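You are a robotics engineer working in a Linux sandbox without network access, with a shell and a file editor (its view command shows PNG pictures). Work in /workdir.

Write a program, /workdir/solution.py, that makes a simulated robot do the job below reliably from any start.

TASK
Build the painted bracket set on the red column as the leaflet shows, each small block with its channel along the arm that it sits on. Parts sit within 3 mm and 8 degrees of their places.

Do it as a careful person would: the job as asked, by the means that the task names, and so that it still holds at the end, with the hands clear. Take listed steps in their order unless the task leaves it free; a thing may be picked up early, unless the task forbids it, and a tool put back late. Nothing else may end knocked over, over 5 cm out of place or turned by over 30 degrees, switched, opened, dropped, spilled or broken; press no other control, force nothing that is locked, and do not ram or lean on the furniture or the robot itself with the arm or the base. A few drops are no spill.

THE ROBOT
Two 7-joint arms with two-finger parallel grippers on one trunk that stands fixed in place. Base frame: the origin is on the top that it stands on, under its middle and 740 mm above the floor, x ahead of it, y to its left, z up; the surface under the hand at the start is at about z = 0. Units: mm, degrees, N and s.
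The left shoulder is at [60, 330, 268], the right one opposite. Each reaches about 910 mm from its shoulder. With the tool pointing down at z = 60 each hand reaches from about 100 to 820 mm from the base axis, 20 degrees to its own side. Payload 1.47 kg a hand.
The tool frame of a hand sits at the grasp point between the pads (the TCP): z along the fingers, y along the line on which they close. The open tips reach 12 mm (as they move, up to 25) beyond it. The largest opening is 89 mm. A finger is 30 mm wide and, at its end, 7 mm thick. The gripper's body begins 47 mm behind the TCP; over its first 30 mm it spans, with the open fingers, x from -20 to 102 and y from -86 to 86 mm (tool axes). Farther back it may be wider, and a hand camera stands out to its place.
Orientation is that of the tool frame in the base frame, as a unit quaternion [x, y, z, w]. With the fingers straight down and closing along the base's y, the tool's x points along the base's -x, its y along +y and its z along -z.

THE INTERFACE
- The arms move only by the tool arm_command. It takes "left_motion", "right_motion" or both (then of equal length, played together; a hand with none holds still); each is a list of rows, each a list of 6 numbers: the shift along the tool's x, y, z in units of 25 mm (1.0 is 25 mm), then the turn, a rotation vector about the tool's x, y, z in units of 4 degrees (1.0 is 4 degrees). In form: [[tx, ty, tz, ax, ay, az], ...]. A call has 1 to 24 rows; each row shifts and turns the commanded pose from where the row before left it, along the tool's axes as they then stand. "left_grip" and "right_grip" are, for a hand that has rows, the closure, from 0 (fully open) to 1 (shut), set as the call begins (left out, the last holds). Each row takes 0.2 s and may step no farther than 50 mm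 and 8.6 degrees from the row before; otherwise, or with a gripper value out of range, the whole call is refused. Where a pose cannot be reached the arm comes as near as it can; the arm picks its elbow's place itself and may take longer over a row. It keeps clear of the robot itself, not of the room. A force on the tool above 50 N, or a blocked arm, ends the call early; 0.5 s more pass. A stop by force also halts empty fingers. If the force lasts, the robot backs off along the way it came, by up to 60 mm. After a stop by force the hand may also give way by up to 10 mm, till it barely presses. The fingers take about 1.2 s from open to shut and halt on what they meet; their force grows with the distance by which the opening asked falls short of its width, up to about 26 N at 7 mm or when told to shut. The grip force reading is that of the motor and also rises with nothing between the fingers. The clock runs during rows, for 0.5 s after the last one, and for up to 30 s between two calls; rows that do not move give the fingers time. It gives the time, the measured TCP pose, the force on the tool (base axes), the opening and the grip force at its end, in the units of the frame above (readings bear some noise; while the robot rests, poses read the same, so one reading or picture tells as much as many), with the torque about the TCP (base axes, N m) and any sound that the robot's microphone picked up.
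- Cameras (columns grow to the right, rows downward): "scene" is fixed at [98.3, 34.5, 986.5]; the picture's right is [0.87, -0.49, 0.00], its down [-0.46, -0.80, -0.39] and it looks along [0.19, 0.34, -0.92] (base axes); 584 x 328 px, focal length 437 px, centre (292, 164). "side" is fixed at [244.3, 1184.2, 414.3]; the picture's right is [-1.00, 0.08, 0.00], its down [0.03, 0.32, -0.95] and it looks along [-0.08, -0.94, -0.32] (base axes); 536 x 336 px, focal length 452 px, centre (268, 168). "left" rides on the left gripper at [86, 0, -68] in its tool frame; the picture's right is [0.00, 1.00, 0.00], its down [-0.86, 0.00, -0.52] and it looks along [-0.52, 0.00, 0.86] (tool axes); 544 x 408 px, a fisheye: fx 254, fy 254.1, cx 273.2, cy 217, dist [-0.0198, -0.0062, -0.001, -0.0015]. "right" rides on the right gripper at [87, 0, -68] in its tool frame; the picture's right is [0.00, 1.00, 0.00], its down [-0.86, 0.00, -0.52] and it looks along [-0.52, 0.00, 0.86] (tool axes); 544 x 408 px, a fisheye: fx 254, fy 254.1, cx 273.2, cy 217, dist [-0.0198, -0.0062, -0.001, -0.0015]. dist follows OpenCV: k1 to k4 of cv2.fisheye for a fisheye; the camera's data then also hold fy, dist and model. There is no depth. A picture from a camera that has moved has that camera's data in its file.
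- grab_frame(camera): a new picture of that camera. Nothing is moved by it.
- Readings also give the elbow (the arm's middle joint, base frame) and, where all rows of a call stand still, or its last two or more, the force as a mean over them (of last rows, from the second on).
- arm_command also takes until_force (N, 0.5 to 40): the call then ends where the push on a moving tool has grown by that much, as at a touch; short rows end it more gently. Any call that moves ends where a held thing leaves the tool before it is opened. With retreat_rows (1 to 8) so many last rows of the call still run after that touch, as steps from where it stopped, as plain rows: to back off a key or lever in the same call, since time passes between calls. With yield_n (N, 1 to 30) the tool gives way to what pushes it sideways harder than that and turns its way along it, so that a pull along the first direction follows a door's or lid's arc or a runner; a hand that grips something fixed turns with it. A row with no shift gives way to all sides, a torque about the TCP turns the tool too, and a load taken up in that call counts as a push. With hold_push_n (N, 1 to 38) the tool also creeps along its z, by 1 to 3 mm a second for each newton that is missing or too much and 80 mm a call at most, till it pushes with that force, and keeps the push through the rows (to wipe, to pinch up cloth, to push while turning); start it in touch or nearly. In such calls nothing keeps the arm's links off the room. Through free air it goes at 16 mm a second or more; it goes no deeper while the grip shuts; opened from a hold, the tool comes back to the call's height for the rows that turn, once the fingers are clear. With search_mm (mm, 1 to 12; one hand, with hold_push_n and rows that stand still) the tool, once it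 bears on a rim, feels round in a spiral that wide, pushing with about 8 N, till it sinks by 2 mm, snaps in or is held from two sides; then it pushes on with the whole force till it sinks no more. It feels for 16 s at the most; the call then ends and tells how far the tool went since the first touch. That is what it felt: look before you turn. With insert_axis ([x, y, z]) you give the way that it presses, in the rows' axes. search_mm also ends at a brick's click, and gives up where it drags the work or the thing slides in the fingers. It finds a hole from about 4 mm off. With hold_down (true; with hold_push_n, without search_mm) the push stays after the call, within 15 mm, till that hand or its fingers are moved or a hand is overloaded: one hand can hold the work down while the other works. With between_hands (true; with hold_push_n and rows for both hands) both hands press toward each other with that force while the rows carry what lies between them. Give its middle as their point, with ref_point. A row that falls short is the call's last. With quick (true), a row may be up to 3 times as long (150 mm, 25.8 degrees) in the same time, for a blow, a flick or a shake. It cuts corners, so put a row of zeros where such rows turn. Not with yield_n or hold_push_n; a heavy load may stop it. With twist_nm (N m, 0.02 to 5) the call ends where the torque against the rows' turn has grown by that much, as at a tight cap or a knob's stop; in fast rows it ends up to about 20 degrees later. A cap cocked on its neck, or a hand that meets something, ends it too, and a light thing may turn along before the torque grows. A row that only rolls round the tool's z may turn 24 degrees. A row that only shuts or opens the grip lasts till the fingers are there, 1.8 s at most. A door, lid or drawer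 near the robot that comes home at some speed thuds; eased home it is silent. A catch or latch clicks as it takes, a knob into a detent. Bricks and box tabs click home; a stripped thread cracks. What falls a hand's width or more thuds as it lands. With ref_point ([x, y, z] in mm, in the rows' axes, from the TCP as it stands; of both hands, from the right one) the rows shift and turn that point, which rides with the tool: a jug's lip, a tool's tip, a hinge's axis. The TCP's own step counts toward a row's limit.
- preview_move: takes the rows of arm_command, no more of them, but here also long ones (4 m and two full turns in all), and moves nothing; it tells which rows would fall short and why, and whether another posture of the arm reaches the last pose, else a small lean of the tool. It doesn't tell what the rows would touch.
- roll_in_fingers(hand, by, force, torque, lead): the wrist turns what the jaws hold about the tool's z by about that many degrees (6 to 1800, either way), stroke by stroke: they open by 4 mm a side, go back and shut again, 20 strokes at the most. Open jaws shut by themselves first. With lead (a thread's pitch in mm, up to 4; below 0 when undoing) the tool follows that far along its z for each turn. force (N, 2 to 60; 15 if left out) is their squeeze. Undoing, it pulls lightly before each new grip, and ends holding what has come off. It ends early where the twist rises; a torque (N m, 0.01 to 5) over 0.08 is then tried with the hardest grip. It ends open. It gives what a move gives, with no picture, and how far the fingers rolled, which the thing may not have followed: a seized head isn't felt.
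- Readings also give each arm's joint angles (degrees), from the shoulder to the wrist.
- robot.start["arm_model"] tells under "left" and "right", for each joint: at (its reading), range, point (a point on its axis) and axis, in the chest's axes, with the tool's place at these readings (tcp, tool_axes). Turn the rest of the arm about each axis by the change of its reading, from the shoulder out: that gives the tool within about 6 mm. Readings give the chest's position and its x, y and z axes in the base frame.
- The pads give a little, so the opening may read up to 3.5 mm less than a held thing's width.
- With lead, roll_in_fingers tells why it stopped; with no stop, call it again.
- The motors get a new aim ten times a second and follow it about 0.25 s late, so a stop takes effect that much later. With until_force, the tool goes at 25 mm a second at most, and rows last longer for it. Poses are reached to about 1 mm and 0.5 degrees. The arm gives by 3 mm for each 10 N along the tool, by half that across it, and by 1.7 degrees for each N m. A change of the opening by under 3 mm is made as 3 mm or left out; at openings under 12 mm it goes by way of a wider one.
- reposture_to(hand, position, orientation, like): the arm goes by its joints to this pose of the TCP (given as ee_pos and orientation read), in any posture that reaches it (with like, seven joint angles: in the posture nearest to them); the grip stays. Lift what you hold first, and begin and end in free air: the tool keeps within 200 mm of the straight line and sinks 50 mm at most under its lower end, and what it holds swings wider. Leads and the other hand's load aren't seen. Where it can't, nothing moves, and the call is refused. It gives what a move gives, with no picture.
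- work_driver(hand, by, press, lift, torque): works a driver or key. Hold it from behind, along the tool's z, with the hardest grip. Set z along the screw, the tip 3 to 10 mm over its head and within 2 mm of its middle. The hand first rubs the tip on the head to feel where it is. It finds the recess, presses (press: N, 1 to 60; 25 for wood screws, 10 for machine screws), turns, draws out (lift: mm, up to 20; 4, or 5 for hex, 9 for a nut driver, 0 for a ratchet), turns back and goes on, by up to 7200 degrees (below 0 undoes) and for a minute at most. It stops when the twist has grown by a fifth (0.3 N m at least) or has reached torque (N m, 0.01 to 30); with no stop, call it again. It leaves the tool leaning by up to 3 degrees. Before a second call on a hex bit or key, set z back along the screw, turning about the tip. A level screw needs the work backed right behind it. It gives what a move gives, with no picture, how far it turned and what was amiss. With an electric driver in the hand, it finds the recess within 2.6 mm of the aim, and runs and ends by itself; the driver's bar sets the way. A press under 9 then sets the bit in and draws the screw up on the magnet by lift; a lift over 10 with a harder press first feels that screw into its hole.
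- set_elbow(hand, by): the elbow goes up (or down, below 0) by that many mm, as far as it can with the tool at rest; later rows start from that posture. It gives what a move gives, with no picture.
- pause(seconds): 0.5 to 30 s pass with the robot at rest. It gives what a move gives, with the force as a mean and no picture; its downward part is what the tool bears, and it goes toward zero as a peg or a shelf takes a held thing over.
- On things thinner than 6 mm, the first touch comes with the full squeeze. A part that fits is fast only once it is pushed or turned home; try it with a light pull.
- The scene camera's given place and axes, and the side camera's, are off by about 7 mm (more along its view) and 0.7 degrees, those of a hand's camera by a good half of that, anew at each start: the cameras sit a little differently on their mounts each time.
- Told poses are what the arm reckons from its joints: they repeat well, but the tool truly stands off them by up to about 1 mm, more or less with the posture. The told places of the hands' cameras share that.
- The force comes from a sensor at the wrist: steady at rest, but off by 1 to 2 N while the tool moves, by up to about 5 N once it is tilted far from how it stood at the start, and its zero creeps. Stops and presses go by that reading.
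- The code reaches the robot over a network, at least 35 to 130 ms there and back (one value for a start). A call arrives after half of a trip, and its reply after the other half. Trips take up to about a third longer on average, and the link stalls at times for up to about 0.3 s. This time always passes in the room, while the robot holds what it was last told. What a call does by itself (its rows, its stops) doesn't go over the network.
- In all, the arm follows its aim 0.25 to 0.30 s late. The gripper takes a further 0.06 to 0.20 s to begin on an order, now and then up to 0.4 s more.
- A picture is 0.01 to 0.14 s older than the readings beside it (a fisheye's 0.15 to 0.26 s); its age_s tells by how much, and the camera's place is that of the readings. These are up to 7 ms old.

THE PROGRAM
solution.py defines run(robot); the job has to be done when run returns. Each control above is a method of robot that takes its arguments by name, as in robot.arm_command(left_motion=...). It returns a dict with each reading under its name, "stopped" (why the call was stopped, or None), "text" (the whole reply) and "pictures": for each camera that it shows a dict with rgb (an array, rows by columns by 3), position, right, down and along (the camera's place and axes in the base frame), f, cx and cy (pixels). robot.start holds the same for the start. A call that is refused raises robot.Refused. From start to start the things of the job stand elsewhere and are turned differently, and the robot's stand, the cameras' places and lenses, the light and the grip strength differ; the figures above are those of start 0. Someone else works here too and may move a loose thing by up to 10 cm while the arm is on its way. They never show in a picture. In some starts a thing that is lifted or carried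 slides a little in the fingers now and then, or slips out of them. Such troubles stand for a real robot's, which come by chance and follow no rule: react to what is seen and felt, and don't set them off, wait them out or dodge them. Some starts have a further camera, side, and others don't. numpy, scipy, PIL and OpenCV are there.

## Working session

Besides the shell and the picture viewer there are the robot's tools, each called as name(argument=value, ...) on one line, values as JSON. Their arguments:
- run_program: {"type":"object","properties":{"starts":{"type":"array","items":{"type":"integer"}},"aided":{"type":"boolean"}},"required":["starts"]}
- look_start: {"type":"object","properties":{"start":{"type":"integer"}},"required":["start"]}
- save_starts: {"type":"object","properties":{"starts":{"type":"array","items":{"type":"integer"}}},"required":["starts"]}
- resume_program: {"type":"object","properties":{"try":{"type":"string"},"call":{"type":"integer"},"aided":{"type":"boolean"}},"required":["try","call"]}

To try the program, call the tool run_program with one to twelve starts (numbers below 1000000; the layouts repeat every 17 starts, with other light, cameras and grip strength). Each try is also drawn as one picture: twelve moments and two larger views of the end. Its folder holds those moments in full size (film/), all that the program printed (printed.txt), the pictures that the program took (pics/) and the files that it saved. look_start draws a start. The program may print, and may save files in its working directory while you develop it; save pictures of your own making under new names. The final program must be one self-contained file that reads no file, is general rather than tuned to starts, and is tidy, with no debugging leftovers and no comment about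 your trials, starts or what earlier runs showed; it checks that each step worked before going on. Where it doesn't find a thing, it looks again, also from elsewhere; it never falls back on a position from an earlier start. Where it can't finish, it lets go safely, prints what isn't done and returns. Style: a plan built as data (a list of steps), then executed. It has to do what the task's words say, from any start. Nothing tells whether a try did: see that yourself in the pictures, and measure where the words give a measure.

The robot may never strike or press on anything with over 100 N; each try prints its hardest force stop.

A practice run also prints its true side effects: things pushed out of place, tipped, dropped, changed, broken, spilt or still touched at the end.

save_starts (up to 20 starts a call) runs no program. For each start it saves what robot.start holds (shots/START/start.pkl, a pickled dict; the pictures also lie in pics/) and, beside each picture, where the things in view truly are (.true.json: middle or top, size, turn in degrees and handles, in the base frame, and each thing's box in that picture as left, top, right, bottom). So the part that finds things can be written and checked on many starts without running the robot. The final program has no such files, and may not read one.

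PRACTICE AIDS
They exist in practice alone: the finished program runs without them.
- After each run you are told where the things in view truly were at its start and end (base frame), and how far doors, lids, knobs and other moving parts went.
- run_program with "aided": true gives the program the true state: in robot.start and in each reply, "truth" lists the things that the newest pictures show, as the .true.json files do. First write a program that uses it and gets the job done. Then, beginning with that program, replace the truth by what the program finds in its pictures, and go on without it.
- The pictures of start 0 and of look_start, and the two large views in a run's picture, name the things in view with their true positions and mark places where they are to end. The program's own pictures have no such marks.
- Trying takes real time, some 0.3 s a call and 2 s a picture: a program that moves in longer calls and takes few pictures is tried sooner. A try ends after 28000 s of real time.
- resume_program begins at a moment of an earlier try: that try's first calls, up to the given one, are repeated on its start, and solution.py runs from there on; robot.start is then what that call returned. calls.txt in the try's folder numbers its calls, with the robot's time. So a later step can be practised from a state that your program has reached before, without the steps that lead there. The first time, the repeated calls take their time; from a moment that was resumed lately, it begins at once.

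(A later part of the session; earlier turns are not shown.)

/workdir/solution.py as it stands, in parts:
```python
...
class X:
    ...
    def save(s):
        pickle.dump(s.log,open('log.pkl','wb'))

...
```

View /workdir/v/a.png

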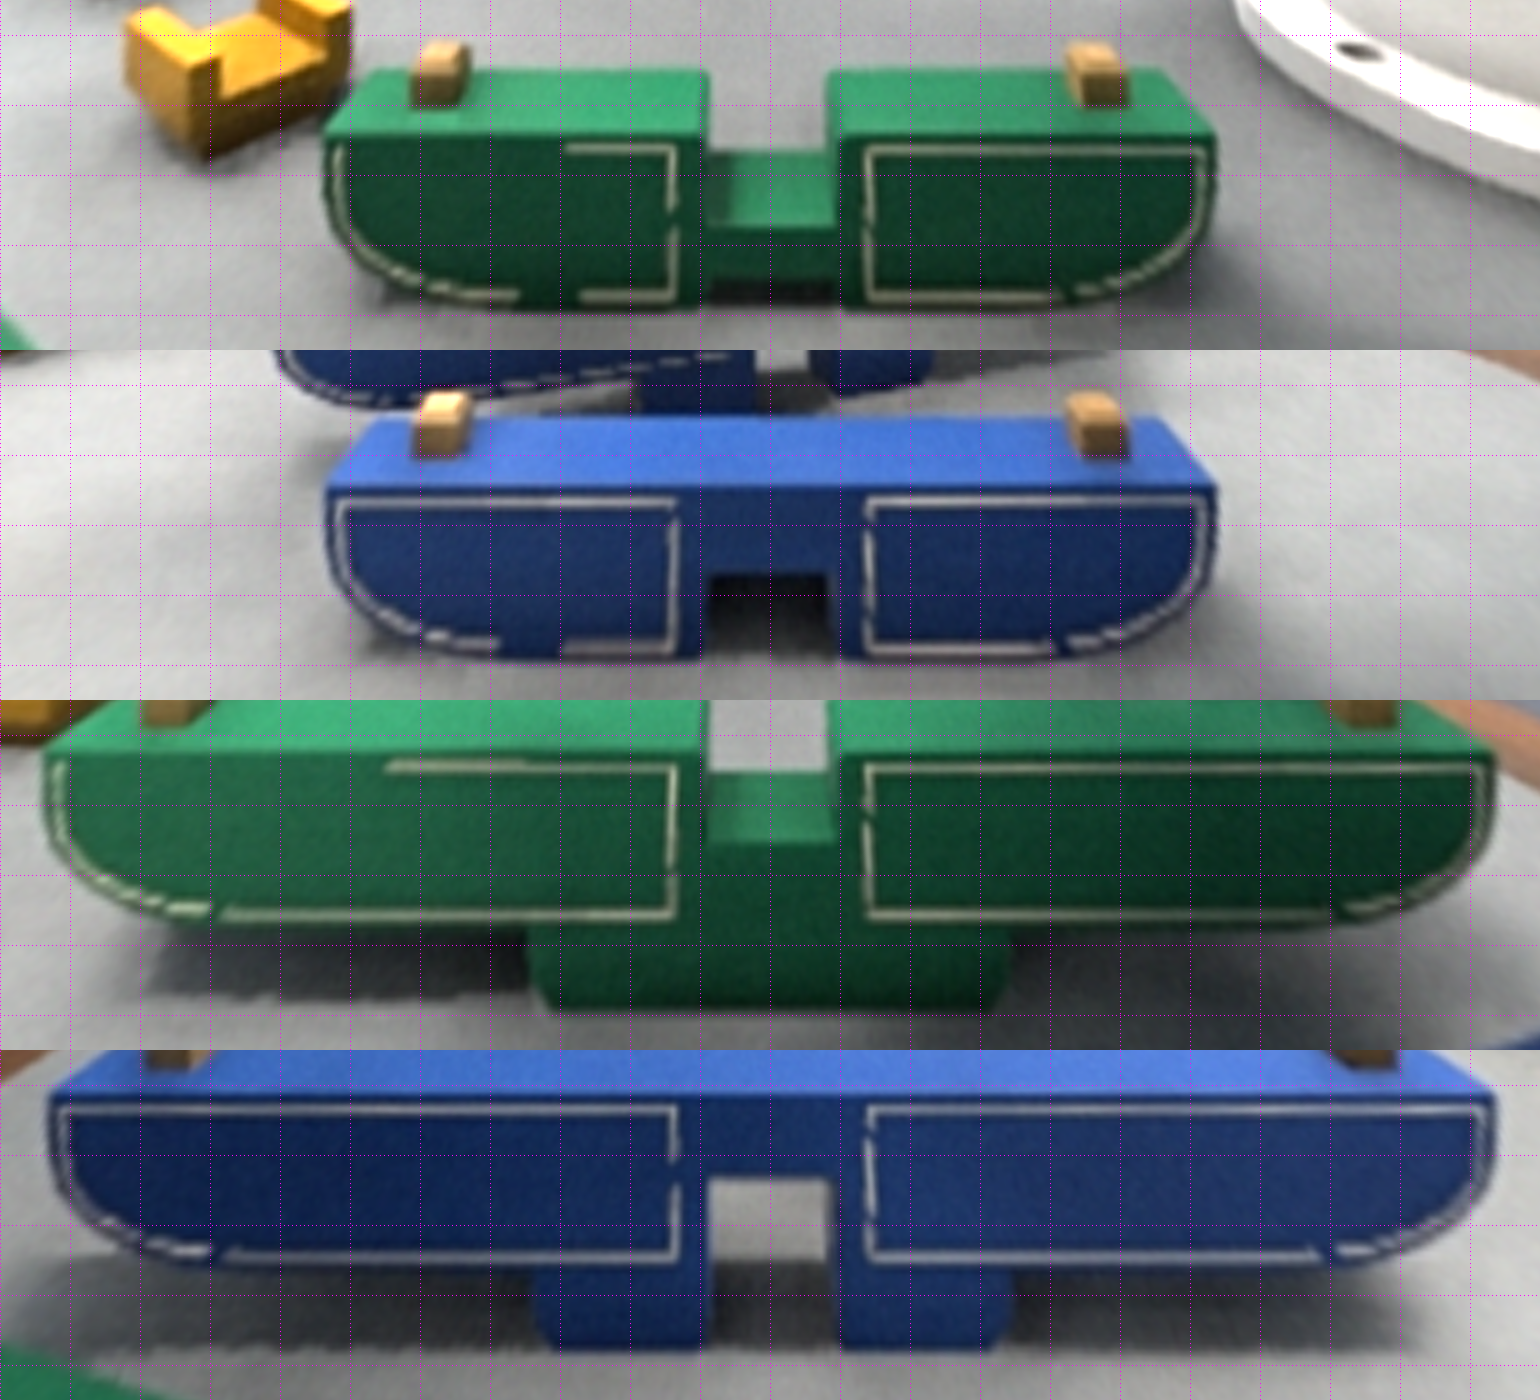

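```bash
cd /workdir
mkdir -p src; cat > src/a_shapes.py <<'EOF'
"""Builds the painted bracket set on the red column, part by part as the leaflet shows.

Parts are found by colour, located by fitting their edges in the hand cameras' pictures, and
set in place by feel. Lengths are in mm, angles in degrees, forces in N; poses are 4x4 matrices.
"""
import itertools
import math
from collections import namedtuple

import cv2
import numpy as np
from scipy import ndimage
from scipy.spatial import ConvexHull
from scipy.spatial.transform import Rotation


# ---------------------------------------------------------------- poses

def shift(x=0.0, y=0.0, z=0.0):
    pose = np.eye(4)
    pose[:3, 3] = x, y, z
    return pose


def turn(x=0.0, y=0.0, z=0.0):
    """The pose of a turn by the rotation vector (x, y, z)."""
    pose = np.eye(4)
    pose[:3, :3] = cv2.Rodrigues(np.radians([float(x), float(y), float(z)]))[0]
    return pose


def inverse(pose):
    out = np.eye(4)
    out[:3, :3] = pose[:3, :3].T
    out[:3, 3] = -pose[:3, 3] @ pose[:3, :3]
    return out


def place(pose, points):
    return np.asarray(points, float) @ pose[:3, :3].T + pose[:3, 3]


def rotation_of(pose):
    return Rotation.from_matrix(pose[:3, :3]).as_rotvec(degrees=True)


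def yaw_of(pose):
    return math.degrees(math.atan2(pose[1, 0] - pose[0, 1], pose[0, 0] + pose[1, 1]))


def lean_of(pose):
    return math.degrees(math.acos(np.clip(pose[2, 2], -1, 1)))


def wrap(angle, period=360.0):
    return (angle + period / 2) % period - period / 2


def norm(vectors):
    return np.linalg.norm(vectors, axis=-1)


def nudged(pose, step):
    """The pose shifted by step[:3] and turned about its origin by step[3:], in its parent's axes."""
    out = turn(*step[3:]) @ pose
    out[:3, 3] = pose[:3, 3] + step[:3]
    return out


def difference(pose, origin):
    """The step that nudges origin onto pose."""
    return np.r_[pose[:3, 3] - origin[:3, 3], rotation_of(pose @ inverse(origin))]


FINGERS_DOWN = np.diag([-1.0, 1.0, -1.0, 1.0])


# ---------------------------------------------------------------- shapes

def box(xs, ys, zs):
    return np.array(list(itertools.product(xs, ys, zs)), float)


def taper(low, high, z0, z1, x=0.0, sides=4):
    """A regular frustum with the half widths low at z0 and high at z1."""
    angles = (np.arange(sides) + 0.5) * 2 * np.pi / sides
    ring = np.c_[np.cos(angles), np.sin(angles)] / np.cos(np.pi / sides)
    return np.r_[np.c_[ring * low + (x, 0), [z0] * sides], np.c_[ring * high + (x, 0), [z1] * sides]]


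class Solid:
    """A union of convex pieces, each given by its corners."""

    def __init__(self, pieces):
        self.pieces = pieces
        self.faces = []
        for corners in pieces:
            planes = ConvexHull(corners).equations
            self.faces.append(planes[np.unique(planes.round(4), axis=0, return_index=True)[1]])
        self.corners = np.vstack(pieces)
        self.low, self.high = self.corners.min(0), self.corners.max(0)
        self.middle = (self.low + self.high) / 2
        self.radius = norm(self.corners - self.middle).max()

    def distance(self, points):
        """A lower bound of each point's distance from the solid; below 0 inside."""
        return np.min([(points @ f[:, :3].T + f[:, 3]).max(-1) for f in self.faces], axis=0)

    def hides(self, eye, points):
        rays = eye - points
        length = norm(rays)
        rays = rays / length[:, None]
        hidden = np.zeros(len(points), bool)
        near = np.flatnonzero(norm(np.cross(self.middle - points, rays)) < self.radius)
        for faces in self.faces if len(near) else ():
            slope = rays[near] @ faces[:, :3].T + 1e-12
            reach = -(points[near] @ faces[:, :3].T + faces[:, 3] + 0.02) / slope
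            enter = np.where(slope < 0, reach, 0).max(1).clip(0)
            leave = np.minimum(np.where(slope > 0, reach, np.inf).min(1), length[near])
            hidden[near] |= leave > enter + 0.05
        return hidden


class Shape(Solid):
    """A solid with sample points along its true edges; turned by `period` it looks the same."""

    def __init__(self, name, colour, period, pieces, smooth=()):
        super().__init__(pieces)
        self.name, self.colour, self.period = name, colour, period
        points, tangents = [], []
        for corners, faces in zip(pieces, self.faces):
            on = np.abs(corners @ faces[:, :3].T + faces[:, 3]) < 1e-3
            for i, j in itertools.combinations(range(len(corners)), 2):
                if (on[i] & on[j]).sum() >= 2:
                    edge = corners[j] - corners[i]
                    count = max(1, round(norm(edge) / 2))
                    points += [corners[i] + edge * (k + 0.5) / count for k in range(count)]
                    tangents += [edge / norm(edge)] * count
        points, tangents = np.array(points), np.array(tangents)
        first = np.cross(tangents, (0.31, 0.53, 0.79))
        first /= norm(first)[:, None]
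        angles = (np.arange(48)[:, None] + 0.37) * np.pi / 24
        ring = first[:, None] * np.cos(angles) + np.cross(tangents, first)[:, None] * np.sin(angles)
        filled = (self.distance(points[:, None] + 0.05 * ring) < 0).mean(1)
        sharp = (np.abs(filled - 0.5) > 0.09) & (filled < 0.9)
        self.points, self.tangents = points[sharp], tangents[sharp]
        if smooth:
            super().__init__(pieces + list(smooth))


def cap_shape():
    ears = [box((a * 9.4, a * 28), (b * 9.4, b * 28), (21, 35)) for a in (-1, 1) for b in (-1, 1)]
    return Shape('cap block', 'gold', 90, [taper(21, 22.8, 0, 7), taper(22.8, 28, 7, 14),
                                           taper(28, 28, 14, 21), taper(8, 8, 21, 25.6), *ears])


def block_shape():
    ears = [box((-15, 15), (side * 9.4, side * 15), (12.5, 20.7)) for side in (-1, 1)]
    return Shape('small block', 'gold', 180, [taper(11, 12.2, 0, 4.1), taper(12.2, 15, 4.1, 8.2),
                                              taper(15, 15, 8.2, 12.5), *ears])


def arm_shape(name, colour, peg, foot):
    """Green arms have their notch on top, blue ones below; long ones stand on a foot."""
    end, top = peg + 12, foot + 26
    outline = [(9.4, foot), (end - 27, foot), (end - 15, foot + 2), (end - 7, foot + 6),
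               (end - 2, foot + 11.5), (end, foot + 17), (end, top), (9.4, top)]
    stand = [(9.4, 0), (32, 0), (35, 5), (35, foot), (9.4, foot)]
    web = (foot + 13, top) if colour == 'blue' else (0 if foot else 5, foot + 13)
    pieces = [box((-9.4, 9.4), (-9, 9), web)]
    for side in (-1, 1):
        for profile in [outline, stand] if foot else [outline]:
            pieces.append(np.array([(side * x, y, z) for x, z in profile for y in (-9, 9)], float))
        pieces.append(np.r_[taper(3.5, 3.5, top, top + 5.5, side * peg),
                            taper(2.7, 2.7, top + 6.2, top + 7, side * peg)[4:]])
    return Shape(name, colour, 180, pieces)


def column_shape():
    tenon = np.r_[taper(7, 7, 126, 135.5), taper(6.2, 6.2, 136, 137)[4:]]
    return Shape('column', 'red', 90, [taper(64.5, 64.5, 0, 37.5), tenon, taper(24, 22, 117, 126, sides=32)],
                 smooth=[taper(24, 24, 37.5, 117, sides=24), taper(36, 36, 37.5, 46, sides=16)])


COLUMN, CAP, BLOCK = column_shape(), cap_shape(), block_shape()
SHORT_GREEN = arm_shape('short green arm', 'green', 52, 0)
SHORT_BLUE = arm_shape('short blue arm', 'blue', 52, 0)
LONG_GREEN = arm_shape('long green arm', 'green', 92, 12.5)
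LONG_BLUE = arm_shape('long blue arm', 'blue', 92, 12.5)


def finger_reach(opening):
    """How far the tips reach beyond the TCP: the fingers swing on 55 mm links."""
    return math.sqrt(55 ** 2 - (opening / 2 - 9) ** 2) - 30


def gripper_pieces(opening):
    """Fingers, knuckles, body and camera, in the tool's frame."""
    tip, half = finger_reach(opening), opening / 2
    pieces = []
    for side in (-1, 1):
        pieces.append(np.r_[box((-15.5, 15.5), (side * half, side * (half + 7.5)), (tip,)),
                            box((-15.5, 15.5), (side * half, side * (half + 15)), (tip - 42,))])
    for side in (-1, 1):
        pieces.append(np.r_[box((-19, 19), (side * half, side * (half + 25)), (tip - 36,)),
                            box((-19, 19), (side * half, side * (half + 42)), (tip - 62, tip - 85))])
    return pieces + [box((-38, 38), (-56, 56), (-150, -60))]


class Part:
    """A thing with its pose in the base frame or, while a hand holds it, in that tool's frame."""

    def __init__(self, shape, pose, holder=None):
        self.shape, self.pose, self.holder = shape, pose, holder

    @property
    def middle(self):
        return place(self.pose, self.shape.middle)
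EOF
cat > src/b_vision.py <<'EOF'


# ---------------------------------------------------------------- pictures and edge fitting

class View:
    """One picture with its camera. A hand camera's mount error is taken from its arm."""

    def __init__(self, picture, arm=None):
        self.data, self.arm = picture, arm
        self.rgb = picture['rgb'].astype(np.float32)
        self.told = np.eye(4)
        self.told[:3] = np.array([picture[key] for key in ('right', 'down', 'along', 'position')]).T
        self.told[:3, :3] = Rotation.from_matrix(self.told[:3, :3]).as_matrix()
        self.focal = np.array([picture['f'], picture.get('fy', picture['f'])])
        self.centre = np.array([picture['cx'], picture['cy']]) - 0.5
        self.dist = picture.get('dist')
        self.jitter = np.zeros(6)
        if arm:
            self.tool = arm.pose
            self.gripper = Solid(gripper_pieces(arm.opening))

    @property
    def pose(self):
        error = self.jitter + (self.arm.mount if self.arm else 0)
        return self.told @ nudged(np.eye(4), error)

    def bend(self, angle):
        return angle * (1 + sum(k * angle ** (2 * i + 2) for i, k in enumerate(self.dist)))

    def pixels(self, local):
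        """Where points in the camera's frame appear."""
        if self.dist is None:
            return self.centre + self.focal * local[..., :2] / np.maximum(local[..., 2:], 1e-3)
        radius = norm(local[..., :2]) + 1e-9
        angle = np.minimum(np.arctan2(radius, local[..., 2]), 1.5)
        return self.centre + self.focal * local[..., :2] * (self.bend(angle) / radius)[..., None]

    def project(self, points):
        return self.pixels(place(inverse(self.pose), points))

    def ground(self, pixels, height):
        """The points at that height that appear at these pixels."""
        flat = (np.asarray(pixels, float) - self.centre) / self.focal
        depth = np.ones(flat.shape[:-1])
        if self.dist is not None:
            radius = angle = norm(flat) + 1e-9
            for _ in range(6):
                angle = angle + radius - self.bend(angle)
            depth = radius / np.tan(angle)
        pose = self.pose
        rays = np.concatenate([flat, depth[..., None]], -1) @ pose[:3, :3].T
        return pose[:3, 3] + rays * ((height - pose[2, 3]) / np.minimum(rays[..., 2:], -1e-3))

    def covers(self, pixels, margin=5):
        size = np.array(self.rgb.shape[1::-1])
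        inside = ((pixels > margin) & (pixels < size - margin)).all(-1)
        if self.arm:
            inside &= norm(pixels - size / 2) < size[0] / 2 - 10 - margin
            inside &= pixels[..., 1] < 0.94 * size[1] - margin
        return inside

    def pose_of(self, part):
        """The part's pose in the base frame when the picture was taken."""
        return self.tool @ part.pose if part.holder else part.pose

    def shows(self, points, others=()):
        """Which points lie in the picture and are hidden by neither the gripper nor the others."""
        eye = self.pose[:3, 3]
        seen = self.covers(self.project(points))
        solids = [(other.shape, self.pose_of(other)) for other in others]
        for solid, pose in solids + ([(self.gripper, self.tool)] if self.arm else []):
            back = inverse(pose)
            seen[seen] = ~solid.hides(place(back, eye), place(back, points[seen]))
        return seen


class Trace:
    """The edge samples of one part that one picture shows, and where the picture has them."""

    def __init__(self, view, part, others):
        self.view, self.part = view, part
        shape, pose = part.shape, view.pose_of(part)
        seen = view.shows(place(pose, shape.points), [part, *(o for o in others if o is not part)])
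        self.points, self.tangents = shape.points[seen], shape.tangents[seen]
        self.weight = np.ones(len(self.points))
        side = place(inverse(pose), view.pose[:3, 3])[1]
        if shape.colour in ('green', 'blue') and abs(side) > 12:
            lined = (self.points[:, 1] * np.sign(side) > 8.9) & (np.abs(self.points[:, 0]) > 12)
            self.weight[lined] = 0.15

    def search(self, reach):
        """Looks across each edge, as far as reach pixels, for the nearest clear step in colour."""
        view, pose = self.view, self.view.pose_of(self.part)
        at = view.project(place(pose, self.points))
        along = view.project(place(pose, self.points + self.tangents)) - at
        spacing = 2 * norm(along) + 1e-9
        along *= 2 / spacing[:, None]
        self.normals = np.c_[-along[:, 1], along[:, 0]]
        step = 0.25 if reach < 4 else 0.5
        span = round(0.75 / step) if reach < 4 else 2
        offsets = np.arange(-reach - 1.5, reach + 1.51, step)
        grid = (at[:, None, None] + self.normals[:, None, None] * offsets[:, None, None]
                + along[:, None, None] * np.array([-1.0, 0, 1])[:, None])
        grid = grid.reshape(len(at), -1, 2).astype(np.float32)
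        colours = cv2.remap(view.rgb, grid[..., 0], grid[..., 1], cv2.INTER_CUBIC)
        colours = colours.reshape(len(at), len(offsets), 3, 3).mean(2)
        change = colours[:, 2 * span:] - colours[:, :-2 * span]
        if self.part.shape is not COLUMN:
            change = change - 0.6 * change.mean(-1, keepdims=True)
        strength, offsets = norm(change), offsets[span + 1:-span - 1]
        middle = strength[:, 1:-1]
        peaks = (middle > strength[:, :-2]) & (middle >= strength[:, 2:])
        score = peaks * np.sqrt(middle) * np.exp(-(offsets / reach) ** 2)
        best, rows = score.argmax(1), np.arange(len(at))
        before, peak, after = (strength[rows, best + i] for i in range(3))
        self.offsets = offsets[best] + (step / 2 * (before - after) / (before - 2 * peak + after - 1e-9)).clip(-step, step)
        self.found = at + self.normals * self.offsets[:, None]
        self.clear = np.clip((peak - 2.5) / 8, 0, 1) * peaks.any(1)
        self.share = self.weight * np.minimum(spacing / 3, 1)
        if reach < 2.5:
            gaps = at[None] - at[:, None]
            across = np.abs(np.einsum('ijk,ik->ij', gaps, self.normals))
            crowded = ((across > 0.5) & (across < 2.2) & (norm(gaps) < 2.8)).any(1)
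            self.share = self.share * np.where(crowded, 0.15, 1)

    def equations(self, pivot):
        """The misfit of each sample, and its slopes for a step of the part and of the camera."""
        view, camera = self.view, self.view.pose
        points = place(view.pose_of(self.part), self.points)
        local = place(inverse(camera), points)
        at = view.pixels(local)
        slope = np.stack([((view.pixels(local + 0.01 * axis) - at) * self.normals).sum(1) / 0.01
                          for axis in np.eye(3)], 1)
        parent = inverse(view.tool) @ camera if self.part.holder else camera
        outer = slope @ parent[:3, :3].T
        lever = place(self.part.pose, self.points) - pivot
        return (((at - self.found) * self.normals).sum(1),
                np.c_[outer, np.radians(np.cross(lever, outer))],
                -np.c_[slope, np.radians(np.cross(local, slope))])


def fit(groups, views, others=(), reaches=(6, 4, 3, 2, 1.5, 1.5), spread=(), calibrate=False):
    """Moves each group of parts, as one body, onto its edges in the views.

    groups holds (parts, how far they may be off: 3 lengths and 3 angles). With calibrate the
    cameras' mounts are fitted too. Returns each group's share of edges that the pictures confirm.
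    """
    parts = [part for members, _ in groups for part in members]
    blockers = parts + [other for other in others if other not in parts]
    arms = list({view.arm: None for view in views}) if calibrate else []
    loose = list(views) if calibrate else []
    doubts = ([doubt for _, doubt in groups] + [(4, 4, 4, 0.5, 0.5, 0.5)] * len(arms)
              + [(0.3, 0.3, 0.3, 0.04, 0.04, 0.04)] * len(loose))
    stiffness = 1 / np.ravel(doubts).astype(float) ** 2
    starts = [members[0].pose for members, _ in groups]
    slot = {item: 6 * i for i, item in enumerate([*range(len(groups)), *arms, *loose])}
    traces = []
    for count, reach in enumerate(reaches):
        if count % 2 == 0:
            traces = [(i, Trace(view, part, blockers)) for i, (members, _) in enumerate(groups)
                      for part in members for view in views]
            traces = [(i, trace) for i, trace in traces if len(trace.points) > 4]
        for _, trace in traces:
            trace.search(reach)
        for softness in (reach / 2, reach / 3.5):
            state = np.concatenate([difference(members[0].pose, start) for (members, _), start in zip(groups, starts)]
                                   + [arm.mount for arm in arms] + [view.jitter for view in loose])
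            matrix, gradient = np.diag(stiffness), stiffness * state
            for i, trace in traces:
                misfit, of_part, of_camera = trace.equations(groups[i][0][0].pose[:3, 3])
                items = [i, trace.view.arm, trace.view] if calibrate else [i]
                index = np.concatenate([slot[item] + np.arange(6) for item in items])
                slopes = np.c_[of_part, of_camera, of_camera][:, :len(index)]
                weight = trace.clear * trace.share / (1 + (misfit / softness) ** 2) ** 2 / softness ** 2 / 2
                matrix[np.ix_(index, index)] += slopes.T @ (slopes * weight[:, None])
                gradient[index] += slopes.T @ (weight * misfit)
            steps = -np.linalg.solve(matrix, gradient).reshape(-1, 6)
            for (members, _), step in zip(groups, steps):
                change = nudged(members[0].pose, step) @ inverse(members[0].pose)
                for part in members:
                    part.pose = change @ part.pose
            for arm in arms:
                arm.mount = arm.mount + steps[slot[arm] // 6]
            for view in loose:
                view.jitter = view.jitter + steps[slot[view] // 6]
    agreed, expected = np.zeros(len(groups)), np.full(len(groups), 3.0)
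    for i, trace in traces:
        agreed[i] += (trace.share * (trace.clear > 0.2) * (np.abs(trace.offsets) < 0.8)).sum()
        expected[i] += trace.share.sum()
    return agreed / expected
EOF
cat > dev/t.py <<'EOF'
import glob, pickle, numpy as np
np.set_printoptions(precision=2,suppress=True,linewidth=170)
for _f in sorted(glob.glob('/workdir/src/*.py')): exec(compile(open(_f).read(),_f,'exec'))
from PIL import Image
class FakeArm:
    def __init__(s,name): s.name=name; s.mount=np.zeros(6)
def rdpose(rd,h):
    T=np.eye(4); T[:3,:3]=Rotation.from_quat(rd[h+'_orientation']).as_matrix(); T[:3,3]=rd[h+'_ee_pos']; return T
def mkview(pic,rd,arm):
    arm.pose=rdpose(rd,arm.name); arm.opening=rd[arm.name+'_grip_width']; return View(pic,arm)
def draw(v,parts,S=4,crop=None,gain=1.6):
    im=cv2.resize(np.clip(v.rgb*gain,0,255).astype(np.uint8),None,fx=S,fy=S,interpolation=cv2.INTER_CUBIC); U=[]
    for p in parts:
        t=Trace(v,p,parts); u=(v.project(place(v.pose_of(p),t.points))+.5)*S-.5; U.append(u)
        for a in u: cv2.circle(im,(int(round(a[0])),int(round(a[1]))),1 if S>2 else 0,(255,0,255),-1)
    if crop:
        U=np.vstack(U); c=(U.min(0)+U.max(0))/2; r=(U.max(0)-U.min(0)).max()/2+25
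        im=cv2.resize(cv2.getRectSubPix(im,(int(2*r),int(2*r)),tuple(c)),(crop,crop),interpolation=cv2.INTER_AREA)
    return im[::-1,::-1] if v.arm else im
def mont(ims,n=3,name='/workdir/v/a.png'):
    h=max(i.shape[0] for i in ims); w=max(i.shape[1] for i in ims)
    W=np.zeros((h*((len(ims)+n-1)//n),w*min(n,len(ims)),3),np.uint8)
    for j,i in enumerate(ims): W[(j//n)*h:(j//n)*h+i.shape[0],(j%n)*w:(j%n)*w+i.shape[1]]=i
    Image.fromarray(W).save(name)
BYNAME={'column plinth':COLUMN,'large cap block':CAP,'small block':BLOCK,'short green arm':SHORT_GREEN,'short blue arm':SHORT_BLUE,'long green arm':LONG_GREEN,'long blue arm':LONG_BLUE}
def truthparts(T): return [Part(BYNAME[t['name']],shift(*t['centre'][:2],0)@turn(z=t['yaw'])) for t in T if t['name'] in BYNAME]
EOF
cat > dev/ev1.py <<'EOF'
exec(open('/workdir/dev/t.py').read())
import time
L=pickle.load(open('/workdir/runs/005_start3/log.pkl','rb'))[:38]
arm=FakeArm('left'); V=[mkview(r['pictures'][c],rd,arm) for t,c,r,rd in L]
P=truthparts(L[0][2]['truth']); print([(p.shape.name,len(p.shape.points)) for p in P[:6]])
P0=[p.pose.copy() for p in P]
t=time.time()
print(fit([([p],(.5,.5,.2,.01,.01,.5)) for p in P],V,reaches=(10,8,5,3,2,1.5,1.5,1.5),calibrate=True),time.time()-t)
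print(arm.mount,np.std([v.jitter for v in V],axis=0))
for p,p0 in zip(P,P0): print(p.shape.name,difference(p.pose,p0))
key={'col':0,'cap':1,'sgreen':2,'sblue':3,'small':6,'lgreen':8,'lblue':9}
for v,l in zip(V,L):
    p=P[key[l[0]]]; T=p.pose.copy(); out=[]
    for d in ((3,3,3,.01,.01,3),(3,3,3,3,3,3)):
        p.pose=nudged(T,np.random.randn(6)*[.7,.7,.7,0,0,.7]); q=fit([([p],d)],[v],P); e=difference(p.pose,T); out+=[e[:3]@v.tool[:3,:3],e[3:]]
    p.pose=T
    print(l[0].ljust(7),q,*out,v.jitter[:3])
EOF
python3 dev/ev1.py
```

```text
[('column', 792), ('cap block', 744), ('short green arm', 502), ('short blue arm', 454), ('small block', 284), ('small block', 284)]
[0.71 0.91 0.82 0.89 0.91 0.91 0.93 0.96 0.84 0.87 0.93 0.91 0.95 0.94] 14.43996000289917
[ 3.8  -1.38  0.61  0.33 -0.16  0.16] [0.36 0.33 0.49 0.02 0.03 0.03]
column [ 0.62 -0.12 -1.64 -0.01 -0.01 -0.22]
cap block [-0.05 -0.56  0.19  0.   -0.   -0.01]
short green arm [ 0.02  0.12 -0.26 -0.   -0.    0.34]
short blue arm [ 0.65 -0.28  0.39  0.   -0.   -0.21]
small block [-0.33  0.19  0.19  0.    0.   -0.11]
small block [ 0.09 -0.45  0.09 -0.    0.    0.06]
small block [ 0.38  0.07  0.32 -0.   -0.   -0.26]
small block [ 0.38 -0.28  0.25 -0.    0.    0.18]
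long green arm [-0.22  0.23 -0.45 -0.    0.   -0.05]
long blue arm [ 0.54  0.24 -0.25 -0.   -0.   -0.08]
small block [ 0.52 -0.04  0.25  0.    0.   -0.1 ]
small block [ 0.23 -0.24  0.27 -0.   -0.    0.02]
small block [-0.17 -0.06  0.19 -0.    0.   -0.06]
small block [ 0.5   0.22  0.25 -0.   -0.   -0.07]
col     [0.83] [ 0.06  0.06 -0.36] [-0.    0.   -0.01] [ 0.28 -0.08  0.3 ] [-0.17  0.52 -0.07] [-0.33  0.16 -0.29]
col     [0.84] [ 0.22  0.08 -0.46] [-0.    0.   -0.07] [ 0.43 -0.   -0.39] [-0.12  0.16 -0.07] [0.26 0.49 0.21]
col     [0.91] [-0.01 -0.    0.29] [ 0.    0.   -0.06] [0.05 0.09 0.37] [ 0.12  0.19 -0.04] [ 0.16  0.44 -0.53]
col     [0.73] [-0.14 -0.14  0.65] [-0.    0.   -0.01] [ 0.21 -0.24  0.96] [-0.19  0.53 -0.04] [ 0.   -0.06 -0.13]
col     [0.78] [-0.52  0.02 -0.24] [-0.   -0.   -0.03] [ 0.02 -0.12  0.32] [-0.62 -0.3  -0.11] [ 0.29 -0.18 -0.01]
col     [0.84] [-0.03  0.06 -0.33] [-0.  -0.  -0.1] [ 0.07  0.02 -0.17] [-0.1  -0.07 -0.1 ] [ 0.07 -0.33 -0.26]
col     [0.71] [-0.32  0.05 -0.11] [-0.   -0.    0.22] [ 0.17 -0.05  0.62] [-0.43 -0.25 -0.03] [ 0.28 -0.06 -0.88]
col     [0.82] [ 0.13  0.1  -0.88] [-0.    0.   -0.06] [ 0.44  0.03 -0.36] [-0.27  0.13 -0.04] [-0.15  0.06 -0.57]
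col     [0.68] [-0.34 -0.07  0.6 ] [ 0. -0.  0.] [ 0.44 -0.13  0.45] [ 0.16 -0.3  -0.1 ] [ 0.43  0.2  -1.06]
col     [0.78] [ 0.18 -0.09 -0.84] [-0.    0.   -0.17] [ 0.07 -0.1  -0.64] [ 0.02  0.04 -0.17] [ 0.22 -0.24 -0.05]
cap     [0.88] [-0.27 -0.07  0.43] [ 0.    0.   -0.18] [-0.33  0.11  0.46] [ 0.3   0.27 -0.05] [-0.5   0.13 -0.61]
cap     [0.93] [-0.   -0.03  0.43] [-0.  0.  0.] [0.12 0.09 0.34] [-0.12  0.31 -0.06] [ 0.17  0.11 -0.06]
cap     [0.87] [-0.68 -0.2   0.7 ] [-0.   -0.   -0.11] [-0.22 -0.28  0.67] [-0.34 -0.79 -0.16] [ 0.23 -0.14  0.67]
cap     [0.85] [-0.15  0.02  0.32] [ 0.   -0.   -0.02] [-0.26 -0.03  0.36] [ 0.2  -0.09 -0.04] [-0.21 -0.04 -0.8 ]
cap     [0.92] [-0.2  -0.07  0.57] [-0.   -0.   -0.07] [-0.37 -0.06  0.65] [-0.12 -0.21 -0.05] [-0.29  0.51  0.09]
small   [0.85] [-0.51  0.02  0.94] [-0.    0.    0.08] [-1.09  0.12  0.8 ] [ 1.1  -1.83 -0.06] [-0.4  -0.17 -0.37]
small   [0.97] [ 0.07 -0.06 -0.03] [-0.    0.   -0.27] [ 0.37  0.04 -0.16] [-0.01  1.02 -0.21] [-0.02  0.57  0.29]
small   [0.81] [-0.55 -0.2   0.58] [-0.  -0.  -0.1] [ 0.22 -0.08 -0.26] [-0.99 -0.07  0.19] [-0.02 -0.43  0.47]
small   [0.95] [-0.49  0.08  0.64] [ 0.    0.   -0.01] [-0.66  0.24  0.71] [0.53 0.8  0.17] [ 0.28 -0.51 -0.46]
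small   [0.94] [ 0.02 -0.02 -0.02] [ 0.   -0.   -0.12] [-0.48 -0.23  0.51] [ 0.44 -0.79 -0.11] [-0.11 -0.05 -0.73]
small   [0.97] [-0.67 -0.2   1.19] [ 0.   -0.   -0.24] [-0.5  -0.29  0.59] [ 0.14  0.55 -0.28] [0.65 0.85 0.47]
sgreen  [0.7] [-0.04 -0.15 -0.05] [ 0.   -0.    0.02] [ 0.32 -0.15 -0.09] [ 0.31 -0.96 -0.01] [-0.77 -0.16  0.91]
sgreen  [0.83] [-0.41  0.97  1.57] [ 0.   0.  -0.1] [-0.07 -0.   -0.2 ] [ 0.06  0.41 -0.15] [-0.63 -0.3   0.65]
sgreen  [0.83] [ 0.07 -0.14  0.04] [ 0.   -0.    0.05] [ 0.38 -0.15 -0.22] [ 0.11 -0.77  0.22] [-0.51  0.07  0.48]
sgreen  [0.84] [ 0.6  -0.03 -0.03] [-0.    0.   -0.06] [ 1.09  0.1  -0.24] [-0.88  0.07 -0.09] [-0.29  0.01  0.65]
sgreen  [0.88] [ 0.19  0.07 -0.04] [-0.    0.    0.31] [ 0.32  0.04 -0.06] [-0.27  0.41  0.06] [ 0.47 -0.88  0.66]
lgreen  [0.8] [-1.54 -0.36  1.9 ] [ 0.   -0.    0.05] [-1.05  0.08  1.03] [-0.4   0.52  0.51] [-0.33 -0.1  -0.  ]
lgreen  [0.83] [-1.59 -0.38  1.93] [-0.    0.   -0.36] [-1.61 -0.61  1.63] [ 0.41  0.98 -0.6 ] [-0.33  0.04  0.02]
lgreen  [0.87] [ 0.19 -0.04  0.81] [ 0.   -0.   -0.09] [ 0.17 -0.03  0.74] [ 0.   -0.   -0.08] [ 0.    0.31 -0.02]
lgreen  [0.9] [ 0.32  0.21 -0.36] [ 0.   -0.   -0.23] [ 0.15 -0.4   0.48] [-0.08 -0.96 -0.28] [0.29 0.06 0.8 ]
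lblue   [0.82] [-1.67 -0.1   1.88] [-0.   -0.    0.19] [-1.35 -0.42  0.95] [-0.71 -0.96 -0.42] [ 0.51 -0.22  0.34]
lblue   [0.86] [-1.98 -0.45  2.26] [-0.   -0.    0.28] [-2.43 -0.41  2.52] [-0.16 -0.87 -0.07] [ 0.78 -0.46  0.16]
lblue   [0.93] [ 0.1  -0.03  0.38] [-0. -0.  0.] [0.16 0.3  0.23] [-0.27  0.5  -0.01] [ 0.17 -0.05  0.05]
lblue   [0.94] [ 0.07  0.01 -0.05] [-0.    0.   -0.08] [-0.41  0.13 -0.07] [-0.42  0.19 -0.11] [-0.11 -0.15  0.46]
sblue   [0.85] [-0.96 -1.09  1.23] [-0.    0.    0.03] [ 0.31 -0.09 -0.22] [-0.24 -0.44  0.13] [-0.04  0.01 -0.26]
sblue   [0.83] [-0.16  0.1   0.06] [0.   0.   0.04] [-0.29  0.15  0.08] [ 0.49  0.17 -0.04] [-0.5   0.05 -0.5 ]
sblue   [0.84] [-0.23 -0.01  0.53] [0.   0.   0.13] [-1.47  0.64  1.9 ] [0.44 0.96 0.08] [-0.    0.51 -0.03]
sblue   [0.9] [-0.12 -0.06  1.22] [-0.    0.    0.07] [ 0.05 -0.26  1.09] [-0.36 -0.36  0.07] [ 0.25 -0.04  0.25]
```

```bash
cd /workdir; cat > src/c_arm.py <<'EOF'


# ---------------------------------------------------------------- the arms

class Trouble(Exception):
    """A step did not go as planned."""


class Chain:
    """An arm's kinematics, from the model that the robot tells."""

    def __init__(self, model, chest):
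        self.at, self.limits = np.array(model['at']), np.array(model['range'])
        self.points = place(chest, model['point'])
        self.axes = np.array(model['axis']) @ chest[:3, :3].T
        self.axes /= norm(self.axes)[:, None]
        self.tool = shift(*place(chest, model['tcp']))
        self.tool[:3, :3] = Rotation.from_matrix(chest[:3, :3] @ np.array(model['tool_axes']).T).as_matrix()
        self.shoulder = self.points[0]
        self.sense = np.sign(self.axes[0, 2])

    def frames(self, joints):
        """The tool's pose, and a point on each joint's axis with that axis."""
        moved, points, axes = np.eye(4), np.empty((7, 3)), np.empty((7, 3))
        for i, (point, axis) in enumerate(zip(self.points, self.axes)):
            points[i], axes[i] = moved[:3, :3] @ point + moved[:3, 3], moved[:3, :3] @ axis
            swing = turn(*axis * (joints[i] - self.at[i]))
            swing[:3, 3] = point - swing[:3, :3] @ point
            moved = moved @ swing
        return moved @ self.tool, points, axes

    def solve(self, pose, joints, locked=(), rounds=20):
        """The joint angles nearest to the given ones that reach the pose, or None."""
        joints, free = np.array(joints, float), [i for i in range(7) if i not in locked]
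        for _ in range(rounds):
            tool, points, axes = self.frames(joints)
            error = difference(pose, tool) * (1, 1, 1, 4, 4, 4)
            if norm(error) < 0.5:
                return joints
            slopes = np.c_[np.radians(np.cross(axes, tool[:3, 3] - points)), 4 * axes][free].T
            step = slopes.T @ np.linalg.solve(slopes @ slopes.T + 1e-3 * np.eye(6), error)
            joints[free] += step / max(1, np.abs(step).max() / 20)
        return None

    def margin(self, joints):
        """How far the joint nearest to an end of its range is from it."""
        return np.minimum(joints - self.limits[:, 0], self.limits[:, 1] - joints).min()

    def polar(self, pose):
        """Distance and bearing from the shoulder, height, lean (2) and roll: 0 with the camera outward."""
        x, y = pose[:2, 3] - self.shoulder[:2]
        bearing = math.degrees(math.atan2(y, x))
        local = turn(z=-bearing) @ pose
        axis = np.array([local[1, 2], -local[0, 2]])
        lean = axis / (norm(axis) + 1e-12) * math.degrees(math.atan2(norm(axis), -local[2, 2]))
        level = turn(*-lean) @ local
        roll = math.degrees(math.atan2(level[1, 0], level[0, 0]))
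        return np.array([math.hypot(x, y), bearing, pose[2, 3], *lean, roll])

    def from_polar(self, values):
        distance, bearing, height, lean_x, lean_y, roll = values
        return (shift(*self.shoulder[:2], height) @ turn(z=bearing) @ shift(distance)
                @ turn(lean_x, lean_y) @ turn(z=roll + 180) @ FINGERS_DOWN)

    def arc(self, start, goal, step=40):
        """A way round the shoulder that never winds the wrist through its stop."""
        first, last = self.polar(start), self.polar(goal)
        change = last - first
        length = norm([change[0], change[2], max(first[0], last[0]) * math.radians(change[1])])
        angle = abs(change[1] + change[5]) + norm(change[3:5]) + 0.6 * abs(change[1])
        count = max(1, math.ceil(length / step), math.ceil(angle / 7.5))
        return [self.from_polar(first + change * (i + 1) / count) for i in range(count)]

    def posture(self, pose):
        """The joint angles, elbow up, for the pose; None where they do not reach it."""
        distance, bearing, height, _, _, roll = self.polar(pose)
        home = np.array([bearing * self.sense, 0, 0, 125, 0, 55, roll * self.sense])
        joints = self.solve(pose, home, locked=(2,), rounds=30)
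        return joints if joints is not None and self.margin(joints) > 2 and joints[3] > 35 else None


def line(start, goal, step=40):
    """A straight way in rows that the arm takes."""
    change = difference(goal, start)
    count = max(1, math.ceil(norm(change[:3]) / step), math.ceil(norm(change[3:]) / 8))
    return [nudged(start, change * (i + 1) / count) for i in range(count)]


def raised(pose, height):
    return shift(z=height) @ pose


class Arm:
    """One arm with its gripper and camera. Both arms share one record of the latest readings."""

    def __init__(self, robot, name, readings):
        self.robot, self.name, self.readings = robot, name, readings
        chest = shift(*readings['chest position'])
        chest[:3, :3] = Rotation.from_matrix(np.array(readings['chest axes']).T).as_matrix()
        self.chain = Chain(readings['arm_model'][name], chest)
        self.aim = self.pose
        self.mount = np.zeros(6)

    @property
    def pose(self):
        pose = shift(*self.readings[f'{self.name}_ee_pos'])
        pose[:3, :3] = Rotation.from_quat(self.readings[f'{self.name}_orientation']).as_matrix()
        return pose

    @property
    def opening(self):
        return self.readings[f'{self.name}_grip_width']

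    @property
    def force(self):
        return np.array(self.readings[f'{self.name}_force'])

    @property
    def joints(self):
        return np.array(self.readings[f'{self.name}_joint angles'])

    def rows(self, poses):
        steps = [inverse(a) @ b for a, b in zip([self.aim, *poses], poses)]
        return [np.r_[step[:3, 3] / 25, rotation_of(step) / 4].tolist() for step in steps]

    def play(self, poses, opening=None, **options):
        """Goes through the poses. Returns why it ended early, or None."""
        if opening is not None:
            options[f'{self.name}_grip'] = float(np.clip(1 - opening / 89, 0, 1))
        for first in range(0, len(poses), 24):
            batch = poses[first:first + 24]
            reply = self.robot.arm_command(**{f'{self.name}_motion': self.rows(batch)}, **options)
            self.readings.update(reply)
            self.aim = batch[-1]
            error = difference(self.pose, self.aim)
            if reply['stopped'] or 'out of reach' in reply['text'] or norm(error[:3]) > 6:
                self.aim = self.pose
                return reply['stopped'] or 'out of reach'
        return None

    def go(self, poses, opening=None):
        reason = self.play(poses, opening)
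        if reason:
            raise Trouble(f'the {self.name} arm did not arrive: {reason}')

    def move(self, goal, step=40, opening=None):
        self.go(line(self.aim, goal, step), opening)

    def grip(self, opening):
        self.play([self.aim], opening)

    def settle(self, goal, within=0.25):
        """Each move lands a little differently: hops till the tool stands close enough to the goal."""
        bias = np.zeros(6)
        for _ in range(12):
            aim = nudged(goal, -bias)
            self.go([*line(self.aim, raised(aim, 2), 10), aim, aim])
            error = difference(self.pose, goal)
            if norm(error[:2]) < within and abs(error[5]) < within:
                return
            bias[[0, 1, 5]] += 0.6 * error[[0, 1, 5]]

    def look(self):
        self.play([self.aim])
        return View(self.robot.grab_frame(camera=self.name)['pictures'][self.name], self)
EOF
cat > dev/exp1.py <<'EOF'

import pickle
np.set_printoptions(precision=2,suppress=True,linewidth=170)
BYNAME={'column plinth':COLUMN,'large cap block':CAP,'small block':BLOCK,'short green arm':SHORT_GREEN,'short blue arm':SHORT_BLUE,'long green arm':LONG_GREEN,'long blue arm':LONG_BLUE}
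def truthparts(T): return [Part(BYNAME[t['name']],shift(*t['centre'][:2],0)@turn(z=t['yaw'])) for t in T if t['name'] in BYNAME]
LOG=[]
def run(robot):
    try: run2(robot)
    finally: pickle.dump(LOG,open('log.pkl','wb'))
def run2(robot):
    rd=dict(robot.start); A=Arm(robot,'left',rd); B=Arm(robot,'right',rd)
    A.mount=np.array([3.8,-1.38,0.61,0.33,-0.16,0.16])
    P=truthparts(rd['truth']); col=P[0]; built=[col]
    B.go(B.chain.arc(B.aim,shift(400,-480,330)@turn(z=90)@FINGERS_DOWN))
    def look(tag):
        v=A.look(); LOG.append((tag,v.data,{k:x for k,x in rd.items() if k!='pictures'},[(p.shape.name,p.pose.copy(),bool(p.holder)) for p in P])); return v
    def travel(goal,h=300):
        a=A.aim.copy(); a[2,3]=max(h,a[2,3]); b=goal.copy(); b[2,3]=max(h,b[2,3])
        A.go(line(A.aim,a)+A.chain.arc(a,b)+line(b,goal))
        if abs(A.joints[2])>12:
            pass
    def best(poses): return min(poses,key=lambda T:abs(abs(A.chain.polar(T)[5])-70))
    def do(part,seat,sup,depth,gx,gz,w):
        print('=====',part.shape.name)
        per=part.shape.period
        G=shift(gx,0,gz)@FINGERS_DOWN
        g=best([part.pose@turn(z=a)@G for a in range(0,360,per)])
        travel(raised(g@shift(-60),40)); A.grip(w+24); v1=look('pre1'); A.move(raised(g,35)); v2=look('pre2')
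        T0=part.pose.copy(); q=fit([([part],(3,3,1,.01,.01,3))],[v1,v2],P); print('pre',q,difference(part.pose,T0))
        g=min([part.pose@turn(z=a)@G for a in range(0,360,per)],key=lambda T:norm(difference(T,g)))
        A.move(g,10); A.grip(0); print('grip',A.opening,A.force)
        part.pose=inverse(A.pose)@part.pose; part.holder=A; H0=part.pose.copy()
        A.move(raised(A.aim,40),10); v=look('lift'); q=fit([([part],(3,1,.3,.5,1,.5))],[v],P); print('held',q,difference(part.pose,H0),part.pose[:3,3],A.force)
        def goal(near=None):
            c=[sup.pose@seat@turn(z=a)@inverse(part.pose) for a in range(0,360,per)]
            return best(c) if near is None else min(c,key=lambda T:norm(difference(T,near)))
        t=goal()
        travel(raised(t@shift(-60),depth+25)); v1=look('tgt1'); A.move(raised(t,depth+35)); v2=look('tgt2')
        T0=sup.pose.copy(); H0=part.pose.copy()
        q=fit([(built,(3,3,1.5,.01,.01,2)),([part],(3,1,.3,.5,1,.5))],[v1,v2],P); print('tgt',q,difference(sup.pose,T0),difference(part.pose,H0))
        T0=sup.pose.copy(); q=fit([([sup],(.5,.5,.3,.2,.2,1))],[v1,v2],P,reaches=(2,1.5,1.5)); print('sup',q,difference(sup.pose,T0))
        t=goal(t)
        A.move(raised(t,depth+4),10); A.settle(raised(t,depth+1.5)); print('above',difference(A.pose,t),A.force)
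        for k in range(4):
            r=A.play(line(A.aim,raised(A.aim,-(A.aim[2,3]-t[2,3])-2),2),until_force=3); e=difference(A.pose,t); print('down',e,A.force,rd['left_moment'],r and r[:60], [l for l in rd['text'].split('\n') if 'sound' in l or 'click' in l])
            if e[2]<1.5: break
            r=A.play([A.aim]*2,hold_push_n=4,search_mm=2); print('search',difference(A.pose,t),A.force,r,rd['text'].split('\n')[-3:]); A.aim=A.pose
        look('seated')
        part.pose=A.pose@part.pose; part.holder=None; built.append(part)
        A.grip(w+12); A.move(raised(A.aim,35),10); v1=look('after1'); A.move(A.aim@shift(-60)); v2=look('after2')
        q=fit([([part],(1,1,1,1,1,1)),([sup],(.5,.5,.3,.2,.2,1))],[v1,v2],P,reaches=(3,2,1.5,1.5))
        print('after',q,difference(inverse(sup.pose)@part.pose,seat))
        print([ (t['name'],t['centre'],t['yaw'],t['tilt']) for t in rd['truth'] if t['centre'][2]>100])
    cap,sg,sb=P[1:4]; lg,lb=P[8],P[9]; bl=[P[i] for i in (4,6,7,10,11,12,13,5)]
    do(cap,shift(z=126),col,11,0,32,56)
    do(sg,shift(z=21),cap,14,0,41,18)
    do(sb,shift(z=21)@turn(z=90),cap,26,0,41,18)
    for b,(s,x) in zip(bl,((sg,52),(sg,-52),(sb,52),(sb,-52))): do(b,shift(x,0,26),s,7,0,28,30)
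    do(lg,shift(z=26),sg,21,0,41,18)
    do(lb,shift(z=26),sb,39,0,41,18)
    for b,(s,x) in zip(bl[4:],((lg,92),(lg,-92),(lb,92),(lb,-92))): do(b,shift(x,0,38.5),s,7,0,28,30)
EOF
cat src/*.py dev/exp1.py > solution.py
```

```text
(no output)
```

run_program(starts=[3], aided=true)

```text
start 3: the program crashed; ended at 42 s after 23 calls; force stops 0; side effects: dougong cap is still touched; picture: runs/006_start3/film.png
truly, at the start (base frame, mm): column plinth middle [408.0, -78.0, 69.0], turned -168.0 degrees; large cap block middle [254.0, 19.0, 18.0], turned 57.0 degrees; short green arm middle [164.0, 179.0, 17.0], turned 106.0 degrees; short blue arm middle [418.0, 179.0, 17.0], turned 73.0 degrees; small block middle [155.0, 69.0, 11.0], turned -111.0 degrees; small block middle [304.0, -340.0, 11.0], turned -169.0 degrees; small block middle [262.0, -82.0, 11.0], turned 110.0 degrees; small block middle [245.0, -173.0, 11.0], turned -59.0 degrees; long green arm middle [271.0, 210.0, 23.0], turned 74.0 degrees; long blue arm middle [353.0, 203.0, 23.0], turned -89.0 degrees; small block middle [203.0, -73.0, 11.0], turned 39.0 degrees; small block middle [339.0, -247.0, 11.0], turned 64.0 degrees; small block middle [107.0, -11.0, 11.0], turned 145.0 degrees; small block middle [444.0, -235.0, 11.0], turned 19.0 degrees; leaflet middle [612.0, 1.0, 133.0], turned -90.0 degrees; marble slab middle [338.0, -485.0, 89.0], turned -90.0 degrees
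truly, at the end (base frame, mm): column plinth middle [408.0, -78.0, 69.0], turned -168.0 degrees; large cap block middle [192.0, -345.0, 181.0], turned -168.0 degrees; short green arm middle [164.0, 179.0, 17.0], turned 106.0 degrees; short blue arm middle [418.0, 179.0, 17.0], turned 73.0 degrees; small block middle [155.0, 69.0, 11.0], turned -111.0 degrees; small block middle [304.0, -340.0, 11.0], turned -169.0 degrees; small block middle [262.0, -82.0, 11.0], turned 110.0 degrees; small block middle [245.0, -173.0, 11.0], turned -59.0 degrees; long green arm middle [271.0, 210.0, 23.0], turned 74.0 degrees; long blue arm middle [353.0, 203.0, 23.0], turned -89.0 degrees; small block middle [203.0, -73.0, 11.0], turned 39.0 degrees; small block middle [339.0, -247.0, 11.0], turned 64.0 degrees; small block middle [444.0, -235.0, 11.0], turned 19.0 degrees; carved bracket middle [244.0, -425.0, 46.0], turned -180.0 degrees; carved bracket middle [244.0, -465.0, 46.0], turned -180.0 degrees; carved bracket middle [244.0, -505.0, 46.0], turned -180.0 degrees
===== cap block
pre [0.92] [ 0.12 -0.58  0.12 -0.    0.   -0.02]
grip 56.0 [-0.1  0.  -0.1]
held [0.77] [-0.18 -0.63 -0.03  0.1  -0.12 -0.08] [-0.01 -0.73 31.84] [-0.1 -0.2 -0.8]
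tgt [0.74 0.06] [ 0.15  0.04 -1.39  0.   -0.   -0.24] [ 0.42  0.1   0.01  0.   -0.05  0.02]
sup [0.74] [ 0.12  0.06 -0.07  0.07 -0.09 -0.  ]
Traceback (most recent call last):
  File "solution.py", line 581, in run
    try: run2(robot)
         ~~~~^^^^^^^
  File "solution.py", line 628, in run2
    do(cap,shift(z=126),col,11,0,32,56)
    ~~^^^^^^^^^^^^^^^^^^^^^^^^^^^^^^^^^
  File "solution.py", line 616, in do
    A.move(raised(t,depth+4),10); A.settle(raised(t,depth+1.5)); print('above',difference(A.pose,t),A.force)
    ~~~~~~^^^^^^^^^^^^^^^^^^^^^^
  File "solution.py", line 555, in move
    self.go(line(self.aim, goal, step), opening)
    ~~~~~~~^^^^^^^^^^^^^^^^^^^^^^^^^^^^^^^^^^^^^
  File "solution.py", line 552, in go
    raise Trouble(f'the {self.name} arm did not arrive: {reason}')
<run_path>.Trouble: the left arm did not arrive: out of reach
```

```bash
cd /workdir; python3 - <<'EOF'
import re
s=open('src/b_vision.py').read()
s=s.replace("""                change = nudged(members[0].pose, step) @ inverse(members[0].pose)
""","""                pivot = members[0].pose[:3, 3]
                change = shift(*pivot + step[:3]) @ turn(*step[3:]) @ shift(*-pivot)
""")
open('src/b_vision.py','w').write(s)
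EOF
cat src/*.py dev/exp1.py > solution.py
```

```text
(no output)
```

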